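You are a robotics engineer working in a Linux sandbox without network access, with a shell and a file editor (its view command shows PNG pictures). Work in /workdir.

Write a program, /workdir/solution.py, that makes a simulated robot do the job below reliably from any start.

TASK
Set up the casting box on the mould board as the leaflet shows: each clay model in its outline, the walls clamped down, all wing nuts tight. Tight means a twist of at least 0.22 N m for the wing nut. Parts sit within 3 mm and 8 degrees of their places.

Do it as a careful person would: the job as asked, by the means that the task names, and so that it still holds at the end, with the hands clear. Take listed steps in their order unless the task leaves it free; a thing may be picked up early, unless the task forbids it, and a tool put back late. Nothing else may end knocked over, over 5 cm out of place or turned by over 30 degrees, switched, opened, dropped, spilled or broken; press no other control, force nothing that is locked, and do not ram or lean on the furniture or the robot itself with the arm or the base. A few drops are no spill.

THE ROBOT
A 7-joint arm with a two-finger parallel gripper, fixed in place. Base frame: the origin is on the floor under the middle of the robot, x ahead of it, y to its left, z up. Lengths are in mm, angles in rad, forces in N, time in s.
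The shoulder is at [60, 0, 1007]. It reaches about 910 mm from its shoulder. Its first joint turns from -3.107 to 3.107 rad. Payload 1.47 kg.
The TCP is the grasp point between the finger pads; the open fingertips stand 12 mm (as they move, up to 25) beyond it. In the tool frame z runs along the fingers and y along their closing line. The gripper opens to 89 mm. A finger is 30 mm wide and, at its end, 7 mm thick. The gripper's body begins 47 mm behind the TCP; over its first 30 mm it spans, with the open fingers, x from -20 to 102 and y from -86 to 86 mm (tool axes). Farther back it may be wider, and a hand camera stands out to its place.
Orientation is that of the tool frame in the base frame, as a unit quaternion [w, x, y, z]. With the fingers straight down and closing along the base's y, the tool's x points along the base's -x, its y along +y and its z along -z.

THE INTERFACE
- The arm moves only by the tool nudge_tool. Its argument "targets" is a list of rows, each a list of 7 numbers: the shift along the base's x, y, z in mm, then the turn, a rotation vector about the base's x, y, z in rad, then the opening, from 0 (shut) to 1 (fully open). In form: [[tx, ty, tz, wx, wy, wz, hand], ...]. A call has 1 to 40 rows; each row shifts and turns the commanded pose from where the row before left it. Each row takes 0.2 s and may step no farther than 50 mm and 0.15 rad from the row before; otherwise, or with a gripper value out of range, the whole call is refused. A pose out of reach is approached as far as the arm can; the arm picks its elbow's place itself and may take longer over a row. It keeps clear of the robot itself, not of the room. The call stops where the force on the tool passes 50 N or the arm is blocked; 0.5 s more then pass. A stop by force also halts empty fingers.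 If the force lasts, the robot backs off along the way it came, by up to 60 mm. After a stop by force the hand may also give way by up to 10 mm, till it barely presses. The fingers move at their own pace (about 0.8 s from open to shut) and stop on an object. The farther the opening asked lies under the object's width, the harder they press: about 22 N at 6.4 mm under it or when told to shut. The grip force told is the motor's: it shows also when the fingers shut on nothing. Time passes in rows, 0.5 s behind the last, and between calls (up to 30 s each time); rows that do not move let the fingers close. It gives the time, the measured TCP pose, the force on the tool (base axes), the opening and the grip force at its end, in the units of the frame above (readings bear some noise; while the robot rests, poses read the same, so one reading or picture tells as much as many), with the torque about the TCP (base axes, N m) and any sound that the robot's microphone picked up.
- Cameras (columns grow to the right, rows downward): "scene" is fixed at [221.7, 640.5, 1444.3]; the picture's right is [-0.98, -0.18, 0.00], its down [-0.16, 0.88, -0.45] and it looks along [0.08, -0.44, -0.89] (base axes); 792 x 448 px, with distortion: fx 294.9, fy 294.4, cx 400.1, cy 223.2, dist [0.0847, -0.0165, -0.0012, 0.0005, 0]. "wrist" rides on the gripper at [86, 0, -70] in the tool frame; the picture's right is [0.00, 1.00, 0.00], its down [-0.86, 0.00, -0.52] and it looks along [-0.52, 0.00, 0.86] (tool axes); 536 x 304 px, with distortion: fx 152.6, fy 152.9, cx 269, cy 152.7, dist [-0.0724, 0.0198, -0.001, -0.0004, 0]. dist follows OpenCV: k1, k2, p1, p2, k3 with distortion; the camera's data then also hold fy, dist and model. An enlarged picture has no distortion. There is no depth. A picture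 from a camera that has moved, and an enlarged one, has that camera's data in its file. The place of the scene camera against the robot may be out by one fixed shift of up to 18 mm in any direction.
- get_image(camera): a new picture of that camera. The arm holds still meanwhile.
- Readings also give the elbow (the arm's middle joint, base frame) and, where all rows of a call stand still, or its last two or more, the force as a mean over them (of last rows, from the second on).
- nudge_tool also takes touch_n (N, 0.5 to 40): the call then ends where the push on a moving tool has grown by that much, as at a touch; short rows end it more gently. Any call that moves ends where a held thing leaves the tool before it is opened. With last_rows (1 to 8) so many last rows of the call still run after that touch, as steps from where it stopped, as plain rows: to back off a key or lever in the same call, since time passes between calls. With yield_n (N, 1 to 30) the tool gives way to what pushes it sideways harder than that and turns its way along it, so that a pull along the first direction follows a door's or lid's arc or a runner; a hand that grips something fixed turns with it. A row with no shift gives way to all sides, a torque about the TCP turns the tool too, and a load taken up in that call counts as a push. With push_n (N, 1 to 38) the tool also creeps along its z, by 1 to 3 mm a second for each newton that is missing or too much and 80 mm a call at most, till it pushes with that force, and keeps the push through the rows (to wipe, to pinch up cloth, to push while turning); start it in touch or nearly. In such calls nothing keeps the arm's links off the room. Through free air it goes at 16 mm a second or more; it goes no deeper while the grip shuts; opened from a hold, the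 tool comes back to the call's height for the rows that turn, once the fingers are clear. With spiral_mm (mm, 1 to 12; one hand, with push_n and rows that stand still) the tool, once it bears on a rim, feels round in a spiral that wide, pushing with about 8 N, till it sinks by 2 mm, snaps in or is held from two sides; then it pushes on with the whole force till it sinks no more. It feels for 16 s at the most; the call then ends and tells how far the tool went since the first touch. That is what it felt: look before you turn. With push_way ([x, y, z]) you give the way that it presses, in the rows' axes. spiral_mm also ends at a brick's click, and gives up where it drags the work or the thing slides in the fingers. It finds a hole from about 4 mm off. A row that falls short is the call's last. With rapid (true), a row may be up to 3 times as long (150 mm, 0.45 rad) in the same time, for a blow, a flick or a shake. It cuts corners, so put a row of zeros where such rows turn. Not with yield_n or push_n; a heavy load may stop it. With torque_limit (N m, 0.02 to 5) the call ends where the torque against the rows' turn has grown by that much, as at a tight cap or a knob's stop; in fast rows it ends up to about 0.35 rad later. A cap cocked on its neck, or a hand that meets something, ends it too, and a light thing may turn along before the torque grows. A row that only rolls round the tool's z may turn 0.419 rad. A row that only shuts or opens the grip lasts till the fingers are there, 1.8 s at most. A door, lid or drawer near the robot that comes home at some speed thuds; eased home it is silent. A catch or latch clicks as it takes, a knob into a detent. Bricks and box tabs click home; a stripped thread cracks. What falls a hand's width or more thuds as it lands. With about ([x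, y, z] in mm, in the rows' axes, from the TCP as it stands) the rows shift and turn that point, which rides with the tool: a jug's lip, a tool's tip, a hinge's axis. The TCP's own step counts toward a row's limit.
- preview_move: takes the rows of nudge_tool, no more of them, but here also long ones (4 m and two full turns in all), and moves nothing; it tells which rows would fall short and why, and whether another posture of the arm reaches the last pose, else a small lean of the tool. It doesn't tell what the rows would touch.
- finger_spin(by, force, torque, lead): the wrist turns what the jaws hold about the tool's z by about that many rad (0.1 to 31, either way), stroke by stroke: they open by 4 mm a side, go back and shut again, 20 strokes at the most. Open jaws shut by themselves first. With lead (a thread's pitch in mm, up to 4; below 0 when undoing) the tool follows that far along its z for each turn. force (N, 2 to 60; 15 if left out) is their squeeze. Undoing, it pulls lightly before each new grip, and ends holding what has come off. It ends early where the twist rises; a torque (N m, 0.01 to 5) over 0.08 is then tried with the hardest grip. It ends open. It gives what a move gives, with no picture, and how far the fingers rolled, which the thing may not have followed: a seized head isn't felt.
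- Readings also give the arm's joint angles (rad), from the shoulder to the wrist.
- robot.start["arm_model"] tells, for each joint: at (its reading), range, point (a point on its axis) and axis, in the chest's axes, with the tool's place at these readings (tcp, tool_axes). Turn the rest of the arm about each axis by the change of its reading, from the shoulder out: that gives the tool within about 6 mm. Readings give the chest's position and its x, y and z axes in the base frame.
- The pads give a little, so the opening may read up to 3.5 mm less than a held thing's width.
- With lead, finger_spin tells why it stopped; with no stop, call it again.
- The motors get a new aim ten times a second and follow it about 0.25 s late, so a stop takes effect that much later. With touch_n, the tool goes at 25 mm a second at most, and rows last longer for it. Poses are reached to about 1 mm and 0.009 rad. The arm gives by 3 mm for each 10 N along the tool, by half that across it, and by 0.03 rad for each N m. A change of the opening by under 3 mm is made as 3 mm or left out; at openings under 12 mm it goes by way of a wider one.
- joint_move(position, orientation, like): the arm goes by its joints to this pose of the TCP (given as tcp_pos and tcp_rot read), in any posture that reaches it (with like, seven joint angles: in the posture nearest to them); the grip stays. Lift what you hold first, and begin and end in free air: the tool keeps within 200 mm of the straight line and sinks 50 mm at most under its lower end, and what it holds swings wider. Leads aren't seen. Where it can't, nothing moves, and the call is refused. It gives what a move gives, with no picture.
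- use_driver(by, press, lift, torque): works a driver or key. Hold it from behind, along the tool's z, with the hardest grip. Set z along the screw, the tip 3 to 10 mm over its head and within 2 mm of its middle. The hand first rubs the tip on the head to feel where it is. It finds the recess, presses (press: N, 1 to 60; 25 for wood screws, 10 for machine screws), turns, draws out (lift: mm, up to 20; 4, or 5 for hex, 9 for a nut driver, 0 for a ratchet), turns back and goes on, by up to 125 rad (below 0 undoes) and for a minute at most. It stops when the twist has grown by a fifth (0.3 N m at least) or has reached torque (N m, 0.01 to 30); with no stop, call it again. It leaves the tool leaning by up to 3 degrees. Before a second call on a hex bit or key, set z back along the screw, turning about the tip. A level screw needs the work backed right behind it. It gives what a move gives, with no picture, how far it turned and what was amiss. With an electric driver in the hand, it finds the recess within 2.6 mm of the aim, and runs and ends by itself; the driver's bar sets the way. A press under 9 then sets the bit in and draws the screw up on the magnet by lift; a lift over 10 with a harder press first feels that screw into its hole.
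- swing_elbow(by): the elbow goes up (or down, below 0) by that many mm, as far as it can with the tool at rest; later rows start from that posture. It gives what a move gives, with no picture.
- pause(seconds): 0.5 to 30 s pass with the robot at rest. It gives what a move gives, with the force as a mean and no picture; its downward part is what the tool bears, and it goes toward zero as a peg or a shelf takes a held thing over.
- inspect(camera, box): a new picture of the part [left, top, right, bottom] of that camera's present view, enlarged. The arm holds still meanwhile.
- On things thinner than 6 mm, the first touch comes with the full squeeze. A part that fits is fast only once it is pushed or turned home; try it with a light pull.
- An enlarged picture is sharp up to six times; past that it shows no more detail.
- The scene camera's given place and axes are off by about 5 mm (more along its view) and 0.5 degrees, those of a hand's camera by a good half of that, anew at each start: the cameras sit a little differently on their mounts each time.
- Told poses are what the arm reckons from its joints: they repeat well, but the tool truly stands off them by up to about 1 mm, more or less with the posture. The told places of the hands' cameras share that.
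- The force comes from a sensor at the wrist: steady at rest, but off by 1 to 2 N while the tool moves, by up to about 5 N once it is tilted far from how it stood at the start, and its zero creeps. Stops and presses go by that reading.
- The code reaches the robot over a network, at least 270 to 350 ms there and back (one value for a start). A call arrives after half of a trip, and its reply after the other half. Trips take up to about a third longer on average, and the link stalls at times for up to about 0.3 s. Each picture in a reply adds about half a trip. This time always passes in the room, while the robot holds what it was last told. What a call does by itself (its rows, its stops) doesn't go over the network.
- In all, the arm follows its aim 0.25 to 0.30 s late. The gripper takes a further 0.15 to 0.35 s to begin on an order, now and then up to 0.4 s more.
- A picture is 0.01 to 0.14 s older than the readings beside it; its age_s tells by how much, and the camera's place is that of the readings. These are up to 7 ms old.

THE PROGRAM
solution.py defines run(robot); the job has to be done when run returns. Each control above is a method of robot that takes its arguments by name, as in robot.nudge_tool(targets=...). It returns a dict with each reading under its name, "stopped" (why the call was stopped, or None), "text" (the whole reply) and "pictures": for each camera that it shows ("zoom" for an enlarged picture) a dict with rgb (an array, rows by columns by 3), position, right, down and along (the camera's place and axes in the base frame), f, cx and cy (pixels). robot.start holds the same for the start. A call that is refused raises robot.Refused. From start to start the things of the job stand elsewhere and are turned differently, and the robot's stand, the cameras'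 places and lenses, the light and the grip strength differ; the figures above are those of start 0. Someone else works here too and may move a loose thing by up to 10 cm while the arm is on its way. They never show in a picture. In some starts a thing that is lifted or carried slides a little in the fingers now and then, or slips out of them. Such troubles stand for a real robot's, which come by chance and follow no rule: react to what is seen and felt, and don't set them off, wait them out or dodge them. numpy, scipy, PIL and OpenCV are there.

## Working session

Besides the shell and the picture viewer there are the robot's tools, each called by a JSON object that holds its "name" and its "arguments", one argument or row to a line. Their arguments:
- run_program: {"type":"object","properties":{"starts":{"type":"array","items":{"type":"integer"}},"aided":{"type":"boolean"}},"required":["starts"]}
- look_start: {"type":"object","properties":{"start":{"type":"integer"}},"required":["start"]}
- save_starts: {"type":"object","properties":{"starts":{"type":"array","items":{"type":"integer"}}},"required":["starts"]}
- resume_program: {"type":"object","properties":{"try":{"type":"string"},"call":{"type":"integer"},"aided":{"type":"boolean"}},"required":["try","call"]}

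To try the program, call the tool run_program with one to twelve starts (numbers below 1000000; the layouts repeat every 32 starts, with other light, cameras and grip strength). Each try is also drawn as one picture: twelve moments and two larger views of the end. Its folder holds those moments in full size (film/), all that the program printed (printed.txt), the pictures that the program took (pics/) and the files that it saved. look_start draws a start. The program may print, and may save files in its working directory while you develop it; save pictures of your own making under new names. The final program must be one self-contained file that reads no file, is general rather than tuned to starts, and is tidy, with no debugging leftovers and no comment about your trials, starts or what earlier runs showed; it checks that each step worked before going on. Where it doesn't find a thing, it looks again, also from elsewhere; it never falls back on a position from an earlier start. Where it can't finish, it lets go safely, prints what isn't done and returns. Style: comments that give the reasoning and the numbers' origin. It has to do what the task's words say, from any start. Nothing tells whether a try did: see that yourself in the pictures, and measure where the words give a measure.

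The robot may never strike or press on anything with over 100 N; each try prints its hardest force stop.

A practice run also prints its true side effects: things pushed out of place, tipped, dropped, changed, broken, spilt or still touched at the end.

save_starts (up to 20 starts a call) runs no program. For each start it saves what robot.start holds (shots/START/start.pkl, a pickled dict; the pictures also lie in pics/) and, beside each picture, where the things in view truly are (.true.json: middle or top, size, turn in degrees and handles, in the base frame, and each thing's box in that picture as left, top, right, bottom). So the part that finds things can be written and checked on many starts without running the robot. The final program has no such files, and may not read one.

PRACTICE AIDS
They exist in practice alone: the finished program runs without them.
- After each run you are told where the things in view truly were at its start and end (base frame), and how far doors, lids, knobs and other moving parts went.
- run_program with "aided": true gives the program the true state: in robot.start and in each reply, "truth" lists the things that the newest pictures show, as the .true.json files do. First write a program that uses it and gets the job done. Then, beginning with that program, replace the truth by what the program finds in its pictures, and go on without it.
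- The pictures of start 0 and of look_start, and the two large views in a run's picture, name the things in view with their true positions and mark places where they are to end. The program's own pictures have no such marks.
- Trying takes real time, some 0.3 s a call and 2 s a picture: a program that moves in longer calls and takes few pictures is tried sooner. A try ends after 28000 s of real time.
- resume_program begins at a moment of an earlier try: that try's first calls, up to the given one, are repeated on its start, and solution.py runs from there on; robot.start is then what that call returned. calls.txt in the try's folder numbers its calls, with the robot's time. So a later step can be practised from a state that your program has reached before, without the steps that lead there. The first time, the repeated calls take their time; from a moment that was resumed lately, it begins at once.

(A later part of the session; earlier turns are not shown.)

```bash
cd /workdir && cat dev/p7.py; cat dev/p9.py
```

```text
# ---------------------------------------------------------------------------
# Knowing where things are.
# ---------------------------------------------------------------------------
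RACK_FLOOR = 6.0    # the walls stand that far above the table
# How a thing may lie, from how the kit is laid out to partly on other things.
AS_LAID_OUT, ON_TABLE, ANY_LEVEL, ASKEW = range(4)
# The table is surveyed in tiles of 430 x 340 mm round the board; the second set lies across the first's seams.
TILE_HALF = (215, 170)
TILES = ([(0, 250), (-400, 250), (-400, -60), (0, -60), (400, -60), (400, 280)],
         [(500, 100), (250, -100), (250, 150), (200, 300), (-200, 300), (-250, 100), (-250, -100), (-520, 100)])
# Large things are identified first, so that parts of them aren't taken for small ones.
SURVEY_ORDER = (["leaflet"], ["tub"], ["long wall"], ["short wall"], ["bar"], list(MODELS), ["nut"], ["washer"])


class Finder(Worker):
    def find_board(self):
        """Finds the board, and from several views of it the hand camera's true place."""
        arm = self.arm
        arm.set_gap(FULL_GAP)
        # The arm may start above the ceiling, with its wrist at the end stop and its elbow to one side.
        height = min(arm.T[2, 3], self.ceiling - 295)
        self.rise(height - arm.T[2, 3])
        arm.straighten(self.tool_pose(arm.T[:3, 3], 0))
        score, board = max((spot_board(Picture(data), arm.shoulder, 800) for data in self.pictures.values()),
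                           key=lambda found: found[0])
        for bearing in (0.3, 1.0, -0.4, 1.7):
            if score > 0.6:
                self.bench = Bench(board, arm.shoulder)
                self.go_to_view(board[:3, 3], 260, out=0.12)
                guesses = [board @ flat(0, 0, z, yaw + half) for z in range(-24, 25, 12)
                           for yaw in np.radians(range(-4, 5, 2)) for half in (0, np.pi)]
                picture = self.look(box(OUTLINES.point, board, 36))
                fit = fit_outlines(picture, guesses, 36)
                if fit.support > 0.7:
                    return self.calibrate(picture, fit.T)
            # The arm may hide the board: look again, with both cameras, with the arm elsewhere.
            arm.move(arm.cartesian([bearing, 380, height, 0, 0, 0]))
            views = [Picture(arm.robot.get_image(camera=name)["pictures"][name]) for name in self.pictures]
            score, board = max((spot_board(view, arm.shoulder, 800) for view in views), key=lambda found: found[0])
        raise Failed("the mould board wasn't found")

    def calibrate(self, picture, board):
        pictures, boards = [picture], [board]
        board = flat(*board[:3, 3], yaw_of(board))
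        self.bench = Bench(board, self.arm.shoulder)
        sideways = unit(np.cross(UP, board[:3, 3] - self.arm.shoulder))
        # Turning the wrist shows the camera's offset, leaning its height, and going sideways its roll.
        for shift, wrist, out, side in ((0, 2.3, 0, 0), (0, 1.1, 0, 0.3), (140, 0, 0.1, 0), (0, 0, 0.4, 0),
                                        (-140, 0, 0.1, 0), (0, -1.1, 0, -0.3), (0, -2.3, 0, 0), (0, 0, -0.15, 0)):
            T = self.view_pose(board[:3, 3] + shift * sideways, 215, wrist, out, side)
            if not self.reaches(T):
                continue
            with contextlib.suppress(NoWay):
                self.travel(T)
                picture = self.look(box(OUTLINES.point, board, 12))
                fit = fit_outlines(picture, [shifted(board, UP * z) for z in (-5, 0, 5)], 15)
                if fit.support > 0.7:
                    pictures.append(picture)
                    boards.append(fit.T)
        self.correction, board, scatter = calibrate(pictures, boards)
        if len(pictures) < 4 or scatter > 0.8:
            raise Failed("the views of the board don't agree")
        self.bench = Bench(board, self.arm.shoulder)

    def missing(self):
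        wanted = {"leaflet": 1, "tub": 1, **{kind: len(places) for kind, places in KIT.items()}}
        kinds = [thing.kind for thing in self.bench.things]
        return [kind for kind, count in wanted.items() for _ in range(count - kinds.count(kind))]

    def levels(self, kind, where):
        """The heights at which a kind of thing is looked for."""
        table, board = self.bench.table, self.bench.board[2, 3]
        if where == ASKEW:
            return [table + 7, board + 3, board + 13]
        levels = [table + RACK_FLOOR] * ("wall" in kind) + [table]
        if where == ANY_LEVEL and kind in KIT:
            levels += {board, board + KIT[kind][0][2, 3] + THREAD_START * (kind == "nut")}
        return levels

    def identify(self, pictures, frame, half, kinds, keep, least, where, without=None):
        """Things of these kinds that the pictures show beside the known ones, the clearest first."""
        bench, heights, found = self.bench, self.bench.heights(1, without), []
        for level in self.levels(kinds[0], where):
            search = Search(pictures, shifted(frame, UP * (level - frame[2, 3])), half, bench.screens(without))
            for kind in kinds:
                rests = RESTS[kind] + FALLEN.get(kind, []) * (where != AS_LAID_OUT)
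                for merit, T, picture in search.find(kind, rests, keep, where == ASKEW):
                    thing = Thing(kind, T, where == ASKEW)
                    on_board = (np.abs(apply(inv(bench.board), thing.centre)[:2]) < BOARD_HALF).all()
                    buried = on_board and (thing.centre[2] if thing.askew else level + 8) < bench.board[2, 3]
                    prop = RACK_FLOOR if on_edge(thing) or thing.askew else RELIEF
                    floating = heights.room(apply(T, thing.shape.point)) > prop + 0.5
                    # The tub's outline is so plain that a part of it is enough.
                    if merit > (0.6 if kind == "tub" else least) and not buried and not floating:
                        if kind not in MODELS or self.is_model(thing, picture):
                            found.append((merit, thing))
        return [thing for _, thing in sorted(found, key=lambda f: -f[0])]

    def is_model(self, model, picture):
        """Whether a match is no empty outline, which shows its pegs, and is the right way up: a back shows holes.

        Pegs and holes are darker than their surroundings by a tenth or more.
        """
        sight = unit(model.centre - picture.eye)
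        for name in MODELS:
            place = self.bench.board @ KIT[name][0] @ flat(0, 0, 4)
            if (np.linalg.norm(np.cross(sight, place[:3, 3] - picture.eye)) < 8
                    and peg_tone(picture, name, place) < 0.94):
                return False
        if upright(model):
            return peg_tone(picture, model.kind, model.T @ OVERTURNED) > 0.88
        return not face_down(model) or peg_tone(picture, model.kind, model.T) < 0.88

    def survey(self, tiles, where=AS_LAID_OUT):
        """Looks the table over for whatever isn't on the bench's list."""
        bench, pictures = self.bench, []
        for x, y in tiles:
            tile = bench.board @ flat(x, y, -BOARD_THICK)
            with contextlib.suppress(NoWay):
                self.go_to_view(tile[:3, 3], 300, out=0.36)
                pictures.append(self.look(apply(tile, np.c_[rect(-1, 1, -1, 1) * TILE_HALF, np.zeros(4)])))
        if not pictures:
            raise Failed("the camera can't be brought over the table")
        for group in SURVEY_ORDER:
            missing = [kind for kind in self.missing() if kind in group]
            if missing:
                keep = 4 + 2 * missing.count(missing[0])
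                for thing in self.identify(pictures, bench.board @ flat(0, 130, 0), (660, 375), sorted(set(missing)),
                                           keep, 0.72, where):
                    if thing.kind in self.missing() and self.fits_in(thing):
                        bench.add(thing)
        walls = [thing for thing in bench.loose() if "wall" in thing.kind]
        if walls and not bench.rack:
            x, y, _ = np.mean([wall.centre for wall in walls], axis=0)
            bench.rack = [(RACK, flat(x, y, bench.table, yaw_of(walls[0].T)))]

    def fits_in(self, thing):
        """Whether a newly found thing has its place to itself."""
        x, y, _ = apply(inv(thing.T), self.bench.board[:3, 3])
        if thing.kind == "leaflet" and (-y < abs(x) or apply(inv(self.bench.board), thing.centre)[1] < 0):
            return False    # it stands behind the board and faces it; elsewhere a table's corner looks the same
        inner = apply(thing.T, thing.shape.middle + 0.8 * (thing.shape.point - thing.shape.middle))
        return not any(other.shape.holds(apply(inv(other.T), inner)).any() for other in self.bench.things)

    def locate(self, thing):
        """Brings a thing's pose up to date by a close look; if it has gone, by wider looks and from other sides."""
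        wrist = wrap(self.arm.polar(thing.T @ FINGERS_DOWN)[3] + np.pi / 2, np.pi) if thing.long else 0.0
        close, reach = (210, 20) if thing.long else (150, 25)
        pictures, frame = [], flat(*thing.centre)
        for height, turn, margin in ((close, wrist, reach), (260, 0, 130), (260, 1.5, 160), (260, -1.5, 160)):
            self.go_to_view(thing.centre, height, turn)
            pictures.append(self.look(box(thing.shape.vertices, thing.T, margin)))
            half = [thing.shape.radius + margin] * 2
            for where, keep in ((ON_TABLE, 4), (ANY_LEVEL, 7)):
                found = self.identify(pictures[-1:], frame, half, [thing.kind], keep, 0.75 if thing.long else 0.9,
                                      where, thing)
                if found:
                    moved = np.linalg.norm(found[0].centre - thing.centre)
                    thing.T, thing.askew = found[0].T, False
                    return margin == reach or moved < 3 or self.locate(thing)
        found = self.identify(pictures, frame, half, [thing.kind], 5, 0.8, ASKEW, thing)
        if found:
            thing.T, thing.askew = found[0].T, True
        return bool(found)

    def find(self, kind, near):
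        """A loose thing of this kind, freshly located."""
        bench = self.bench
        for tiles in (None, *TILES):
            if tiles:
                self.survey(tiles, ANY_LEVEL)
            # What has been missed twice waits until its fellows are out of the way.
            for thing in sorted(bench.loose(kind), key=lambda t: (len(t.bad_grasps) // 2, not upright(t),
                                                                  np.linalg.norm(t.centre - near))):
                if self.locate(thing):
                    return thing
                bench.things.remove(thing)
        raise Failed(f"no {kind} is to be found")


# ---------------------------------------------------------------------------
# The wing nuts, and the job as a whole.
# ---------------------------------------------------------------------------
SNUG, TIGHT = 0.15, 0.4    # N m; the job asks for 0.22, and the wrist's reading is good to 0.04
TWIST_RATE = 8.0    # N m for each rad that the hand turns against a seated nut (it feels like 6 to 10)


class Job(Fitter):
    clamped = False

    def grip_nut(self, nut, way=1):
        """The tool pose that takes a nut on its stud by the hub, with the wrist wound back for a turn this way."""
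        return min((grasp.T for grasp in hub_grasps(nut)),
                   key=lambda T: (way * self.arm.polar(T)[3] + WRIST_LIMIT) % (2 * np.pi))

    def regrip(self, nut, way=1):
        """Opens past the wings, winds the wrist back and shuts again."""
        arm, T = self.arm, self.grip_nut(nut, way)
        back = arm.polar(arm.aim)[3] - arm.polar(T)[3]
        count = int(abs(back) / 0.4) + 1    # a row that only rolls may turn 0.419 rad
        steps = [STILL, difference(T @ flat(0, 0, 0, back), arm.aim, np.eye(3))]
        steps += [np.r_[0, 0, 0, 0, 0, back / count]] * count + [STILL] * 2
        arm.rows(steps + [STILL] * 2, [NUT_SPAN + 10] * len(steps) + [0] * 2)
        if arm.stopped or abs(arm.gap - 2 * NUT_HUB) > 4:
            raise Failed("the jaws didn't get hold of a nut on its stud")
        self.hold = inv(T) @ nut.T

    def turn_nut(self, nut, angle, pace, **options):
        """Turns the gripped nut down its thread (up, below 0), in strokes; says whether the twist stopped it."""
        arm, way = self.arm, np.sign(angle)
        while way * angle > 0.01:
            stroke = min(way * angle, WRIST_LIMIT - way * arm.polar(arm.aim)[3])
            if stroke < min(way * angle, 1.0):
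                self.regrip(nut, way)
                continue
            start, wrist = arm.aim @ self.hold, arm.polar(arm.aim)[3]
            turns = way * np.linspace(0, stroke, int(stroke / pace) + 2)[1:]
            arm.follow([start @ flat(0, 0, -PITCH * a / 2 / np.pi, -a) @ inv(self.hold) for a in turns], **options)
            turned = arm.polar(arm.aim)[3] - wrist
            nut.T = nut.T @ flat(0, 0, -PITCH * turned / 2 / np.pi, -turned)
            if arm.stopped:
                return True
            angle -= turned
        return False

    def reach_nut(self, nut):
        """Looks how a nut stands on its stud, and brings the open jaws down beside the flats of its wings."""
        self.arm.set_gap(NUT_SPAN + 10)
        self.travel(shifted(self.grip_nut(nut), UP * 32))
        picture, screens = self.look(box(nut.shape.vertices, nut.T, 14)), self.bench.screens(nut)
        poses = [nut.T @ flat(0, 0, 0, yaw) for yaw in np.arange(-1.6, 1.6, 0.08)]
        fit = max((refine(nut.shape, T, [picture], (0.4, 0.4, 2, 0.003, 0.003, 0.1), screens=screens)
                   for T in sweep(nut.shape, poses, grid(UP, UP, 8, 0, 1), [picture], 0.7, screens)),
                  key=lambda fit: fit.support)
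        if fit.support < 0.5:
            nut.T = nut.T @ flat(0, 0, 0, 1.0)    # so that the next look comes from another side
            raise Failed("a nut isn't seen on its stud")
        nut.T = flat(*nut.T[:2, 3], fit.T[2, 3], yaw_of(fit.T))
        if self.lower(self.grip_nut(nut), 4, 4) > 2.5:
            raise Failed("a finger met something beside a nut")

    def screw_on(self, place):
        """Starts a nut that rests on its stud's thread, and runs it down to 1 mm above its washer."""
        arm, nut, seat = self.arm, self.bench.part_at("nut", place), (self.bench.board @ place)[2, 3]
        self.reach_nut(nut)
        nut.T[2, 3] = min(nut.T[2, 3], seat + THREAD_START)
        for _ in range(6):
            self.regrip(nut)
            # The arm gives by 2.5 mm under 5 N: so much it presses while turning, and then pulls.
            arm.move(shifted(arm.aim, -UP * 2.5))
            self.turn_nut(nut, WRIST_LIMIT - arm.polar(arm.aim)[3], 0.14, torque_limit=SNUG)
            low = arm.T[2, 3]
            arm.move(shifted(arm.aim, UP * 5.5))
            caught = arm.T[2, 3] - low < 1.5
            arm.move(shifted(arm.aim, UP * (low - arm.aim[2, 3])))
            nut.T[2, 3] = (arm.aim @ self.hold)[2, 3]
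            if caught:
                self.turn_nut(nut, max(0, nut.T[2, 3] - seat - 1) / PITCH * 2 * np.pi, 0.4, torque_limit=SNUG)
                self.release(8)
                return True
        raise Failed("a nut doesn't take the thread")

    def tighten(self, place, twist, undo=0.0):
        """Turns a nut until it withstands a twist while the hand rests, and then back by undo.

        The jaws take the hub, and when that slips they come up against the flats of the wings.
        """
        arm, nut, seat = self.arm, self.bench.part_at("nut", place), (self.bench.board @ place)[2, 3]
        self.reach_nut(nut)
        zero = arm.torque[2]
        self.regrip(nut)
        for _ in range(120):    # the bar gives: the last 0.3 N m may take 2 rad
            felt = arm.torque[2] - zero
            if felt >= twist or nut.T[2, 3] < seat - 3:
                break
            if felt < 0.05 and not self.turn_nut(nut, np.pi, 0.1, torque_limit=0.13):
                continue
            # A stop lets the twist go again, so the rest is done in steps that can't overshoot by much.
            self.turn_nut(nut, (twist + 0.1 - felt) / TWIST_RATE, 0.04)
        if felt < twist:
            raise Failed("a nut turns on without getting tight")
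        if nut.T[2, 3] > seat + 3:    # a picture tells the height within 1.2 mm
            raise Failed("a nut has jammed above its washer")
        if undo:
            self.turn_nut(nut, -undo, 0.14)
        self.release(8)
        return True

    def clamp(self):
        """Tightens the two nuts of each bar by turns.

        A bar rocks on its wall: the first nut levers the far end up until the second nut stops it.
        So the first is eased again, by the 0.8 rad that the wings have between the jaws and 1 rad
        more, which lets the second bring the bar down level. The last round proves that all four hold.
        """
        places = KIT["nut"]
        for first, second in (places[::2], places[1::2]):
            self.persist(self.tighten, first, SNUG, 1.8)
            for place in (second, first):
                self.persist(self.tighten, place, TIGHT)
        for place in places[::-1]:
            self.persist(self.tighten, place, TIGHT)
        self.clamped = True

    def install(self, kind, place):
        """Takes a part one step toward its place; says whether it is there."""
        if self.bench.part_at(kind, place):
            return True
        entry = self.bench.board @ place @ flat(0, 0, THREAD_START * (kind == "nut"))
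        thing = self.find(kind, entry[:3, 3])
        if kind == "nut" and np.linalg.norm(thing.T[:3, 3] - entry[:3, 3]) < 5:    # it has dropped onto its stud
            thing.T, thing.placed = flat(*entry[:3, 3], yaw_of(thing.T)), True
            return True
        grasp, goal = self.plan(thing) or (None, None)
        if not grasp:
            self.make_way(thing)
        elif goal is None:
            self.stand_up(thing, grasp)
        else:
            self.pick(thing, grasp)
            self.seat(goal)
            thing.T = goal
            self.release(rise=100 if thing.long else 60)
            if not self.sits(thing):
                raise Failed(f"the {kind} isn't seen in its place")
            thing.placed = True
        return thing.placed

    def persist(self, step, *arguments):
        """Repeats a step until it says that it is done, freeing the hand after any trouble."""
        trouble = None
        for _ in range(12):
            try:
                if trouble:
                    self.clear_hand()
                    trouble = None
                if step(*arguments):
                    return
            except Failed as failure:
                trouble = failure
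                print(f"Trying again: {trouble}.")
        raise trouble or Failed("a part can't be brought to where the hand can take it")

    def assemble(self, kinds):
        for kind in kinds:
            for place in KIT[kind]:
                self.persist(self.install, kind, place)
                if kind == "nut":
                    self.persist(self.screw_on, place)

    def review_models(self):
        """Says whether all models are still in their outlines; any that isn't is put in again."""
        board = self.bench.board
        self.arm.set_gap(FULL_GAP)
        self.go_to_view(board[:3, 3], 230, out=0.17)
        picture = self.look(box(OUTLINES.point, board, 12))
        models = [thing for thing in self.bench.things if thing.kind in MODELS]
        for model in models:
            model.placed = model.placed and self.sits(model, picture)
        if all(model.placed for model in models):
            return True
        self.assemble(MODELS)
        return False

    def run(self):
        self.find_board()
        for tiles in TILES:
            if self.missing():
                self.survey(tiles)
        self.assemble(MODELS)
        self.persist(self.review_models)
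        self.assemble(KIT)
        self.clamp()
        self.persist(self.review_models)    # this also leaves the open hand well above the box

    def give_up(self, trouble):
        """Lets go safely and tells what is left to do."""
        left = ["everything"]
        if self.bench:
            with contextlib.suppress(Failed):
                self.clear_hand()
            if self.held:    # there was no way to a free spot: it goes down gently where it is
                with contextlib.suppress(Failed):
                    self.lower(flat(0, 0, self.bench.table), 4, 3)
                    self.release()
            counts = {kind: sum(not self.bench.part_at(kind, place) for place in KIT[kind]) for kind in KIT}
            left = [f"placing {count} x {kind}" for kind, count in counts.items() if count]
            left += ["tightening the nuts"] * (not self.clamped)
        print(f"Stopped, because {trouble}. Not done: {', '.join(left) or 'the last check'}.")


def run(robot):
    job = Job(robot)
    try:
        job.run()
        print("The casting box is set up and clamped.")
    except Failed as trouble:
        job.give_up(trouble)
```

```bash
cd /workdir && cat dev/p8.py
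```

```text
# ---------------------------------------------------------------------------
# Taking things and putting them in their places.
# ---------------------------------------------------------------------------
# How far above its place a part first meets what takes it (a model meets its pegs).
ENTRY = {"long wall": GROOVE_DEPTH, "short wall": WALL_HEIGHT, "bar": STUD_TOP - WALL_TOP,
         "washer": STUD_TOP - WALL_TOP - BAR_THICK, "nut": 10.5, **dict.fromkeys(MODELS, 11.0)}
# In how many turns about the vertical a part fits its place.
SYMMETRY = {**dict.fromkeys(MODELS, 1), "leaf": 2, "long wall": 2, "short wall": 2, "bar": 2, "washer": 8, "nut": 24}
# Leans of the hand about its closing line and across it, the safest first. Across, one finger stands
# higher than the other: by 5 to 8 mm for the last ones, which is all that the low parts allow.
LEANS = ((0, 0), (0.2, 0), (0.35, 0), (0.5, 0), (0, 0.14), (0.35, 0.14), (0.55, 0.14), (0.7, 0.2))


class Fitter(Finder):
    def choose(self, thing, grasps, goals=()):
        """The best free grasp, and the best of the goals for it, or None."""
        whole = self.bench.heights(6)
        maps = [(self.bench.heights(margin, thing), cost) for margin, cost in ((7, 0), (4, 0.7), (2, 2))]

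        def trouble(T, fingers, gap):
            fingers = apply(T, fingers)
            cost = next((cost for heights, cost in maps if heights.room(fingers) > 0.3), np.inf)
            if cost == np.inf or whole.room(self.hand_points(T, gap)) < 4:
                return np.inf
            in_reach = self.reaches(T) and self.reaches(shifted(T, UP * 50))
            return cost + 0.3 * abs(self.arm.polar(T)[3]) if in_reach else np.inf

        least, best = np.inf, None
        for grasp in sorted(grasps, key=lambda grasp: grasp.cost):
            cost = grasp.cost + trouble(grasp.T, grasp.fingers, grasp.gap) if grasp.cost < least else np.inf
            for goal in (goals or [None]) if cost < least else []:
                total, gap = cost, round(grasp.width + 8)
                if goals:
                    fingers = np.vstack([finger_points(round(grasp.width)), finger_points(gap)])
                    total += trouble(goal @ inv(grasp.hold), fingers, gap)
                if total < least:
                    least, best = total, (grasp, goal)
        return best

    def plan(self, thing):
        """The grasp for a thing's next step and the pose that it leads to (none for a lying thing), or None."""
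        kind = thing.kind
        if thing.askew:
            return None
        if not upright(thing):
            return self.choose(thing, tipping_grasps(thing))
        place = self.bench.board @ next(place for place in KIT[kind] if not self.bench.part_at(kind, place))
        turns = np.linspace(0, 2 * np.pi, SYMMETRY[kind], endpoint=False)
        return self.choose(thing, placing_grasps(thing),
                           [place @ flat(0, 0, THREAD_START * (kind == "nut"), turn) for turn in turns])

    def pick(self, thing, grasp):
        arm = self.arm
        thing.bad_grasps.append(yaw_of(grasp.T))    # until it has held
        arm.set_gap(grasp.gap)
        height = np.ptp(apply(thing.T, thing.shape.vertices)[:, 2])
        self.travel(shifted(grasp.T, UP * (height - tip_height(thing) + 12)))
        if self.lower(grasp.T, 3.5, 4) > 2.5:
            raise Failed(f"a finger met something on the way down to the {thing.kind}")
        self.lift(thing, grasp)
        thing.bad_grasps.pop()

    def lift(self, thing, grasp):
        arm = self.arm
        arm.set_gap(0)
        self.width = arm.gap
        if not grasp.least < self.width < grasp.width + 4:
            arm.set_gap(grasp.gap)
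            raise Failed(f"the jaws shut to {self.width:.0f} mm, the {thing.kind} measures {grasp.width:.0f}")
        self.held, self.hold, thing.askew = thing, grasp.hold, False
        self.rise(30)

    def release(self, play=4.0, rise=60.0):
        self.held = None
        self.arm.set_gap(self.arm.gap + 2 * play)
        if rise:
            self.rise(rise)

    def grounded(self, T):
        """The tool pose T, raised or lowered until the held thing or a finger touches the table."""
        points = np.vstack([apply(self.hold, self.held.shape.vertices), finger_points(round(self.width))])
        return shifted(T, UP * (self.bench.table - apply(T, points)[:, 2].min()))

    def free_spots(self, poses_at, margin):
        """Tool poses with the held thing on the table and a margin away from all else, the nearest first.

        poses_at(point) gives the tool poses to try with the TCP over a point.
        """
        arm, bench, shape = self.arm, self.bench, self.held.shape
        wide, near = bench.heights(margin, self.held), bench.heights(10, self.held)
        spots = [arm.cartesian([bearing, radius, bench.table + 60, 0, 0, 0])[:3, 3]
                 for radius in range(380, 661, 20) for bearing in np.arange(-1.5, 2.4, 0.05)]
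        for spot in sorted(spots, key=lambda spot: np.linalg.norm(spot - arm.T[:3, 3])):
            for T in poses_at(spot) if wide.room(spot[None]) > 59 and bench.on_table([spot], 10) else []:
                T = self.grounded(T)
                if (wide.room(apply(T @ self.hold, shape.point)) > -1 and near.room(self.hand_points(T, 60)) > 4
                        and bench.on_table(box(shape.vertices, T @ self.hold, 0), 10)):
                    yield T

    def best_spot(self, poses_at):
        """The nearest free spot from which the held thing can make its next step; failing that, the nearest."""
        thing, spots = self.held, []
        for margin in (32, 10):    # the wider one leaves room for the fingers on any side
            for T in itertools.islice(self.free_spots(poses_at, margin), 40 if upright(thing) else 300):
                spots.append(T)
                thing.let_go(T @ self.hold, self.bench.table)
                planned = self.plan(thing)
                # The wrist keeps 0.5 rad in hand, as the thing won't lie just as planned.
                if planned and abs(self.arm.polar(planned[0].T)[3]) < WRIST_LIMIT - 0.5:
                    return T
        if not spots:
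            raise Failed(f"there is no free spot for the {thing.kind}")
        return spots[0]

    def put_down(self, T, play, rise):
        """From just above T, lowers the held thing until the table takes it, and lets it go."""
        early = self.lower(shifted(T, -UP * 25), 1.5, 2.5) - 25
        if early > RELIEF + 2:    # either something lies there, or the thing hangs lower than thought: another spot will tell
            self.bench.clutter.append((self.held.shape, self.held.T))
            self.hold = inv(self.arm.T) @ shifted(self.held.T, -UP * early)
            raise Failed(f"the {self.held.kind} touched down too early")
        self.held.let_go(self.held.T, self.bench.table)
        self.release(play, rise)

    def set_aside(self):
        """Puts the held thing down where the upright hand reaches it easily."""
        arm = self.arm

        def poses_at(spot):
            swing = arm.polar(flat(*spot) @ FINGERS_DOWN)[0] - arm.polar(arm.T)[0]
            turns = (0, 0.5, -0.5, 1, -1, 1.5, -1.5)
            return filter(self.reaches, (flat(*spot, swing + turn) @ pose(turn=rotvec(arm.T)) for turn in turns))

        T = self.best_spot(poses_at)
        self.travel(shifted(T, UP * 25))
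        self.put_down(T, 7, 60)

    def fetch(self, thing, grasps=fetching_grasps):
        """Moves a thing from where it can't be taken properly, leaning the hand as little as its reach needs."""
        for along, across in LEANS:
            if across and on_edge(thing):    # it would be tilted, and topple when let go
                break
            best = self.choose(thing, grasps(thing, along, across))
            if best:
                self.pick(thing, best[0])
                self.set_aside()
                return True
        return False

    def pushes(self, thing):
        """Free ways to push a thing with the back of a shut finger, as (first tool pose, shift); the plainest first."""
        bench, points, fingers = self.bench, apply(thing.T, thing.shape.point), finger_points(0)
        whole, others = bench.heights(6), bench.heights(1, thing)
        for (along, across), length, turn in itertools.product(
                ((0, 0), (0.25, 0), (0, 0.3), (0.4, 0.4), (0, 0.6)), (45, 75, 105), np.radians(range(0, 360, 15))):
            line = flat(*thing.centre, yaw_of(bench.board) + turn)
            # The finger, 7 mm thick, comes down 13 mm behind the thing and ends 2 mm above the table.
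            x, y, _ = apply(inv(line), points).T
            back = y[np.abs(x) < 30].min() - 20
            way = np.linspace(0, length + 13, 12)[:, None] * line[:3, 1]
            middles = thing.centre + way * length / (length + 13)
            # It may graze what it lies against, so only its inner four fifths need a free way.
            if (others.room((0.8 * (points - thing.centre) + middles[:, None]).reshape(-1, 3)) < -1
                    or not bench.on_table(middles[-1:], 5)):
                continue
            for lean, half in itertools.product(both_ways(along, across), (0, np.pi)):
                T = line @ flat(0, back, 0, half) @ FINGERS_DOWN @ pose(turn=(*lean, 0)) @ pose(-UP * tip_length(0))
                T = shifted(T, UP * (thing.foot + 2 - apply(T, fingers)[:, 2].min()))
                if all(self.reaches(shifted(T, shift)) for shift in (way[0], way[-1], UP * 50)):
                    for start in (shifted(T, offset * line[:3, 0]) for offset in (0, 8, -8, 14, -14)):
                        if all(others.room(apply(start, fingers) + shift) > 0.3
                               and whole.room(self.hand_points(start, 0) + shift) > 4 for shift in way):
                            yield start, way[-1]
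                            break

    def shove(self, thing):
        """Pushes a thing along the table to where the jaws can take it; says whether there was a way."""
        arm = self.arm
        for T, shift in self.pushes(thing):
            start, thing.T = thing.T, shifted(thing.T, shift - 13 * unit(shift))
            if any(self.choose(thing, fetching_grasps(thing, *lean)) for lean in LEANS[:4]):
                end, thing.T = thing.T, start
                arm.set_gap(0)
                self.travel(shifted(T, UP * 40))
                if self.lower(T, 3.5, 4) > 2.5:
                    raise Failed(f"a finger met something behind the {thing.kind}")
                arm.rows([np.r_[shift / 30, 0, 0, 0]] * 30 + [STILL] * 2, touch_n=6)
                thing.T = end
                self.move(shifted(arm.aim, -5 * unit(shift)))
                self.rise(50)
                return True
            thing.T = start
        return False

    def make_way(self, thing):
        """Gets a thing, or else a neighbour that hems it in, onto a free spot."""
        if not thing.askew and (self.fetch(thing) or not on_edge(thing) and self.shove(thing)):
            return
        if self.fetch(thing, rough_grasps):
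            return
        thing.bad_grasps.append(0.0)
        for other in sorted(self.bench.loose(), key=lambda t: np.linalg.norm(t.centre - thing.centre))[1:4]:
            apart = np.linalg.norm(apply(other.T, other.shape.point) - thing.centre, axis=1).min()
            if apart < thing.shape.radius + 40 and "wall" not in other.kind and self.locate(other) and self.fetch(other):
                return
        raise Failed(f"the {thing.kind} can't be taken where it lies")

    def stand_up(self, thing, grasp):
        """Tips a lying thing onto its foot: the hand leans over, in the arm's own plane, and lets it go on the table.

        The hand can't lean far enough for a nut whose axis dips, so that one is first laid level. A model that
        lies face down is first stood on its rim, where the jaws keep it from rolling while they take it anew.
        """
        angles = [NUT_DIP] if dipping(thing) else [np.radians(87) - WALL_HEAD_START] if thing.long else TIPPINGS
        twice = face_down(thing)
        self.pick(thing, grasp)

        def poses_at(spot):
            poses = [self.tool_pose(spot, 0, angle) for angle in angles] if self.arm.radius(spot) > 510 else []
            return [T for T in poses if self.arm.posture(T) is not None]    # nearer in, the elbow would fold up

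        tipped = self.best_spot(poses_at)
        above = self.tool_pose(tipped[:3, 3] + UP * 100, 0)
        self.travel(above)
        if abs(self.arm.joints[2]) > 0.1:
            self.arm.straighten(above)
        try:
            self.move(shifted(tipped, UP * 100))
            self.move(shifted(tipped, UP * 12))
            if twice:
                self.put_down(tipped, 2, 5)
                grasp = tipping_grasps(thing)[0]
                grasp.least = MODEL_THICK    # it may have rolled a little
                self.move(grasp.T)
                self.lift(thing, grasp)
                tipped = self.grounded(tipped)
                self.move(shifted(tipped, UP * 20))
            self.put_down(tipped, min(7.5, (grasp.gap - grasp.width) / 2) if thing.long else 7.5, 0)
            if thing.long:    # a finger has to come out of the slot the way it went in
                tipped = self.arm.aim @ pose(-UP * 20)
                self.move(tipped, 5)
        finally:
            self.arm.move(shifted(tipped, UP * 100), 20)
            self.arm.move(above)

    def measure_hold(self):
        """Finds how the held thing really sits in the jaws."""
        thing, tool = self.held, self.arm.T
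        shape, axes, expected = thing.shape, tool[:3, :3], tool @ self.hold
        picture = self.look(box(shape.vertices, expected, 14))
        # The jaws square and centre a flat-sided thing; the rest is as the grasp left it.
        firm = (3, 0.3, 0.3, 0.004, 0.01, 0.003) if thing.long else (2.5, 1, 0.7, 0.02, 0.02, 0.1)
        fit = refine(shape, expected, [picture], firm, axes)
        # It may also have slid along the pads, or turned between them.
        pitches, yaws = (np.arange(-0.2, 0.21, 0.02), [0]) if thing.long else [np.arange(-0.3, 0.31, 0.1)] * 2
        pad = pose((0, 0, tip_length(self.width) - 6))
        poses = [tool @ pad @ pose(turn=(0, pitch, yaw)) @ inv(pad) @ self.hold for pitch in pitches for yaw in yaws]
        for guess in sweep(shape, poses, grid(axes[:, 0], axes[:, 2], 14, 8, 1), [picture], 0.7):
            slid = refine(shape, guess, [picture], np.multiply(firm, (1, 1, 4, 1, 4, 1)), axes)
            if slid.support > fit.support + 0.06:
                fit = slid
        if fit.support < 0.45:
            raise Failed(f"the {thing.kind} doesn't sit in the jaws as it should")
        self.hold = inv(tool) @ fit.T
        return fit

    def take_anew(self, goal, hold):
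        """Stands the held wall on the level surface beside its place, and takes it again with this hold.

        The camera sees a held wall edge on, and may miss that it has slid or tilted by a few mm.
        """
        outward = -np.sign(apply(inv(goal), self.bench.board[:3, 3])[1])
        T = goal @ flat(14, 13 * outward, ENTRY[self.held.kind])    # clear of the groove and of all slots
        self.travel(shifted(T @ inv(self.hold), UP * 25))
        self.lower(shifted(T @ inv(self.hold), -UP * 8), 2, 3)
        self.arm.set_gap(self.width + 6)
        self.hold = hold
        self.move(T @ inv(hold))
        self.arm.set_gap(0)

    def seat(self, goal):
        """Lowers the held part into its place, which the height of the hand then tells.

        The fits leave under 1 mm of play, about what the arm is out by. So a part that lands on a rim is
        lifted and tried 0.9 to 1.7 mm aside, each time in a new direction (by the golden angle, 2.4 rad).
        """
        arm, thing, kind, first_hold = self.arm, self.held, self.held.kind, self.hold
        # A peg or a groove's rim holds a part up by 4 to 6 mm, the top of a stud by 10 mm or more.
        slack = 2.0 if kind in MODELS else 2.5 if "wall" in kind else 4.5
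        for attempt in range(3):
            if attempt and "wall" in kind:
                self.take_anew(goal, first_hold)
                self.rise(5)
            else:
                self.travel(shifted(goal @ inv(self.hold), UP * (ENTRY[kind] + (25 if thing.long else 12))))
            self.measure_hold()
            height = ENTRY[kind] + 5
            for probe in range(7):
                radius, angle = 0.9 * probe ** 0.35, 2.4 * (probe + 7 * attempt) - 0.8
                home = goal @ flat(radius * np.cos(angle), radius * np.sin(angle), 0) @ inv(self.hold)
                self.move(shifted(home, UP * height))
                for step, touch in ((2, 3), (1.5, 7)):
                    if height > 0.8:
                        height = self.lower(shifted(home, -UP * 4), step, touch) - 4
                if height <= slack:
                    return
                if height > ENTRY[kind] + 1.5 and not thing.long:
                    # It hangs lower than thought. A picture tells the direction to it well, but not the distance.
                    sight = self.hold[:3, 3] - self.mount[:3, 3]
                    self.hold, height = shifted(self.hold, sight * (height - ENTRY[kind]) / sight[2]), ENTRY[kind]
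                self.rise(3)
                height += 3
            self.rise(max(0, ENTRY[kind] + 12 - height))
        raise Failed(f"the {kind} doesn't go into its place")

    def sits(self, thing, picture=None):
        """Whether a part is seen at its pose, within 2.3 mm and 5 degrees, from here or from another side."""
        for wrist in (None, 0.8, -0.8):
            if wrist:
                self.go_to_view(thing.centre, 210 if thing.long else 150, wrist)
            if wrist or not picture:
                picture = self.look(box(thing.shape.vertices, thing.T, 12))
            fit = refine(thing.shape, thing.T, [picture], (3, 3, 0.2, 0.003, 0.003, 0.1),
                         screens=self.bench.screens(thing))
            off = difference(fit.T, thing.T, np.eye(3))
            if fit.support > 0.5 and np.linalg.norm(off[:3]) < 2.3 and abs(off[5]) < 0.09:
                return True
        return False

    def clear_hand(self):
        """After any trouble: ends with the jaws empty and above the things."""
        if not self.held:
            self.arm.set_gap(self.arm.gap + 8)
        heights = self.bench.heights(2, self.held)
        self.rise(np.clip(25 - heights.room(self.moving_points(self.arm.T)), 0, 70))
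        if self.held:
            self.set_aside()
```

```bash
cd /workdir && ls runs | tr '\n' ' '; echo; for r in runs/02[0-6]_*; do echo "$r: $(grep -h -E 'Trying again|Stopped|clamped' $r/printed.txt | cut -c1-90 | tr '\n' '|')"; done | cut -c1-420
```

```text
002_start0 003_start0 004_start0 005_start0 006_start0 007_start0 008_start0 009_start0 010_start0 011_start0 012_start0 013_start0 014_start0 014_start14 014_start4 015_start0 015_start14 015_start4 016_start11 016_start14 017_start0 018_start0 019_start0 020_start0 021_start1 021_start2 021_start3 021_start4 021_start5 021_start6 021_start7 021_start8 022_start2 022_start3 022_start4 022_start5 022_start6 022_start7 023_start10 023_start11 023_start12 023_start13 023_start3 023_start5 023_start8 023_start9 024_start13 025_start10 026_start13 026_start14 026_start15 026_start16 026_start17 026_start18 026_start19 026_start5 027_start32 027_start33 027_start34 027_start35 027_start36 027_start37 027_start38 027_start39 028_start40 028_start41 028_start42 028_start43 029_start44 029_start45 029_start46 029_start47 
runs/020_start0: 
runs/021_start1: Trying again: a nut turns on without getting tight.|Trying again: a nut turns on without getting tight.|The casting box is set up and clamped.|
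runs/021_start2: Trying again: the long wall slipped out of the fingers.|Trying again: the jaws shut to 0 mm, the bar measures 24.|Trying again: the washer slipped out of the fingers.|Trying again: the nut slipped out of the fingers.|Trying again: the arm didn't arrive: it fell short.|Trying again: the jaws shut to 0 mm, the nut measures 42.|Trying again: the jaws shut to 0 mm, the nut measures 42.|Trying again: the 
runs/021_start3: Stopped, because no free way for the hand. Not done: a owl, a bear, a pig, a paw, a heart,|
runs/021_start4: Trying again: the jaws shut to 0 mm, the leaf measures 45.|Trying again: the nut slipped out of the fingers.|Trying again: the nut slipped out of the fingers.|Trying again: the nut slipped out of the fingers.|Trying again: the arm didn't arrive: stopped in row 12: the force on the tool passed its l|Trying again: the nut slipped out of the fingers.|Trying again: the jaws shut to 16 mm, the nut measure
runs/021_start5: Trying again: the arm didn't arrive: it fell short.|Trying again: no free spot for the nut.|Trying again: no free spot for the nut.|Trying again: no free spot for the nut.|Trying again: no free spot for the nut.|Trying again: no free spot for the nut.|Trying again: no free spot for the nut.|Trying again: no free spot for the nut.|Trying again: no free spot for the nut.|Trying again: no free spot for 
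runs/021_start6: Trying again: the long wall slipped out of the fingers.|Trying again: the jaws shut to 0 mm, the long wall measures 9.|Trying again: the jaws shut to 0 mm, the long wall measures 9.|Trying again: the jaws shut to 0 mm, the long wall measures 9.|Trying again: the jaws shut to 0 mm, the long wall measures 9.|Trying again: the jaws shut to 0 mm, the long wall measures 9.|Trying again: the jaws shut to 0
runs/021_start7: Trying again: the long wall slipped out of the fingers.|Trying again: the nut slipped out of the fingers.|Trying again: the arm didn't arrive: it fell short.|Trying again: the nut slipped out of the fingers.|Trying again: the jaws shut to 0 mm, the nut measures 42.|Trying again: the jaws shut to 0 mm, the nut measures 42.|Trying again: the jaws shut to 0 mm, the nut measures 42.|Trying again: the jaw
runs/021_start8: Trying again: the nut slipped out of the fingers.|Trying again: a finger met something on the way down to the nut.|Trying again: the nut slipped out of the fingers.|Trying again: the nut slipped out of the fingers.|Trying again: the arm didn't arrive: it fell short.|Trying again: the arm didn't arrive: it fell short.|Trying again: the nut slipped out of the fingers.|Trying again: the nut slipped out 
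runs/022_start2: Trying again: the long wall doesn't go into its place.|Trying again: the long wall doesn't go into its place.|Trying again: the bar slipped out of the fingers.|Trying again: the jaws shut to 0 mm, the bar measures 24.|Trying again: the nut slipped out of the fingers.|Trying again: the jaws shut to 16 mm, the nut measures 20.|Trying again: the jaws shut to 14 mm, the nut measures 42.|Trying again: the
runs/022_start3: Trying again: the long wall doesn't go into its place.|Trying again: the long wall slipped out of the fingers.|Trying again: the long wall doesn't go into its place.|Trying again: the long wall touched down too early.|Trying again: the long wall slipped out of the fingers.|Trying again: the long wall doesn't go into its place.|Trying again: the long wall touched down too early.|Trying again: the long
runs/022_start4: Trying again: the nut has turned in the fingers.|Trying again: the nut slipped out of the fingers.|The casting box is set up and clamped.|
runs/022_start5: Trying again: the long wall doesn't go into its place.|Trying again: the long wall doesn't go into its place.|Trying again: the short wall slipped out of the fingers.|Trying again: the nut slipped out of the fingers.|Trying again: the nut doesn't go into its place.|Trying again: the nut can't be taken where it lies.|Trying again: the nut can't be taken where it lies.|Trying again: the nut can't be ta
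runs/022_start6: Trying again: the bear slipped out of the fingers.|The casting box is set up and clamped.|
runs/022_start7: Trying again: the bar slipped out of the fingers.|Trying again: the nut slipped out of the fingers.|The casting box is set up and clamped.|
runs/023_start10: Trying again: the jaws shut to 0 mm, the washer measures 22.|The casting box is set up and clamped.|
runs/023_start11: Trying again: the jaws shut to 0 mm, the washer measures 22.|The casting box is set up and clamped.|
runs/023_start12: Trying again: the bar slipped out of the fingers.|The casting box is set up and clamped.|
runs/023_start13: Trying again: the jaws shut to 0 mm, the pig measures 47.|Trying again: the long wall slipped out of the fingers.|Trying again: the nut slipped out of the fingers.|Trying again: no nut is to be found.|Trying again: no nut is to be found.|Trying again: no nut is to be found.|Trying again: no nut is to be found.|Trying again: no nut is to be found.|Trying again: no nut is to be found.|Trying again: no
runs/023_start3: Trying again: the nut slipped out of the fingers.|Trying again: the nut slipped out of the fingers.|The casting box is set up and clamped.|
runs/023_start5: Trying again: the jaws shut to 0 mm, the pig measures 47.|Trying again: the nut slipped out of the fingers.|Trying again: the nut slipped out of the fingers.|Trying again: no nut is to be found.|Trying again: no nut is to be found.|Trying again: no nut is to be found.|Trying again: no nut is to be found.|Trying again: no nut is to be found.|Trying again: no nut is to be found.|Trying again: no nut is
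runs/023_start8: Trying again: the arm didn't arrive: it fell short.|The casting box is set up and clamped.|
runs/023_start9: The casting box is set up and clamped.|
runs/024_start13: 
runs/025_start10: 
runs/026_start13: Trying again: the jaws shut to 0 mm, the washer measures 22.|Trying again: the nut slipped out of the fingers.|The casting box is set up and clamped.|
runs/026_start14: Trying again: the nut slipped out of the fingers.|The casting box is set up and clamped.|
runs/026_start15: Trying again: the nut slipped out of the fingers.|Trying again: the nut slipped out of the fingers.|The casting box is set up and clamped.|
runs/026_start16: Trying again: the washer slipped out of the fingers.|Trying again: the nut has turned in the fingers.|The casting box is set up and clamped.|
runs/026_start17: Trying again: a finger met something on the way down to the washer.|The casting box is set up and clamped.|
runs/026_start18: Trying again: the jaws shut to 0 mm, the bear measures 46.|The casting box is set up and clamped.|
runs/026_start19: Trying again: the nut slipped out of the fingers.|Trying again: the nut slipped out of the fingers.|The casting box is set up and clamped.|
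runs/026_start5: Trying again: the bear slipped out of the fingers.|Trying again: the nut has turned in the fingers.|Trying again: the nut has turned in the fingers.|Trying again: the nut slipped out of the fingers.|The casting box is set up and clamped.|
```

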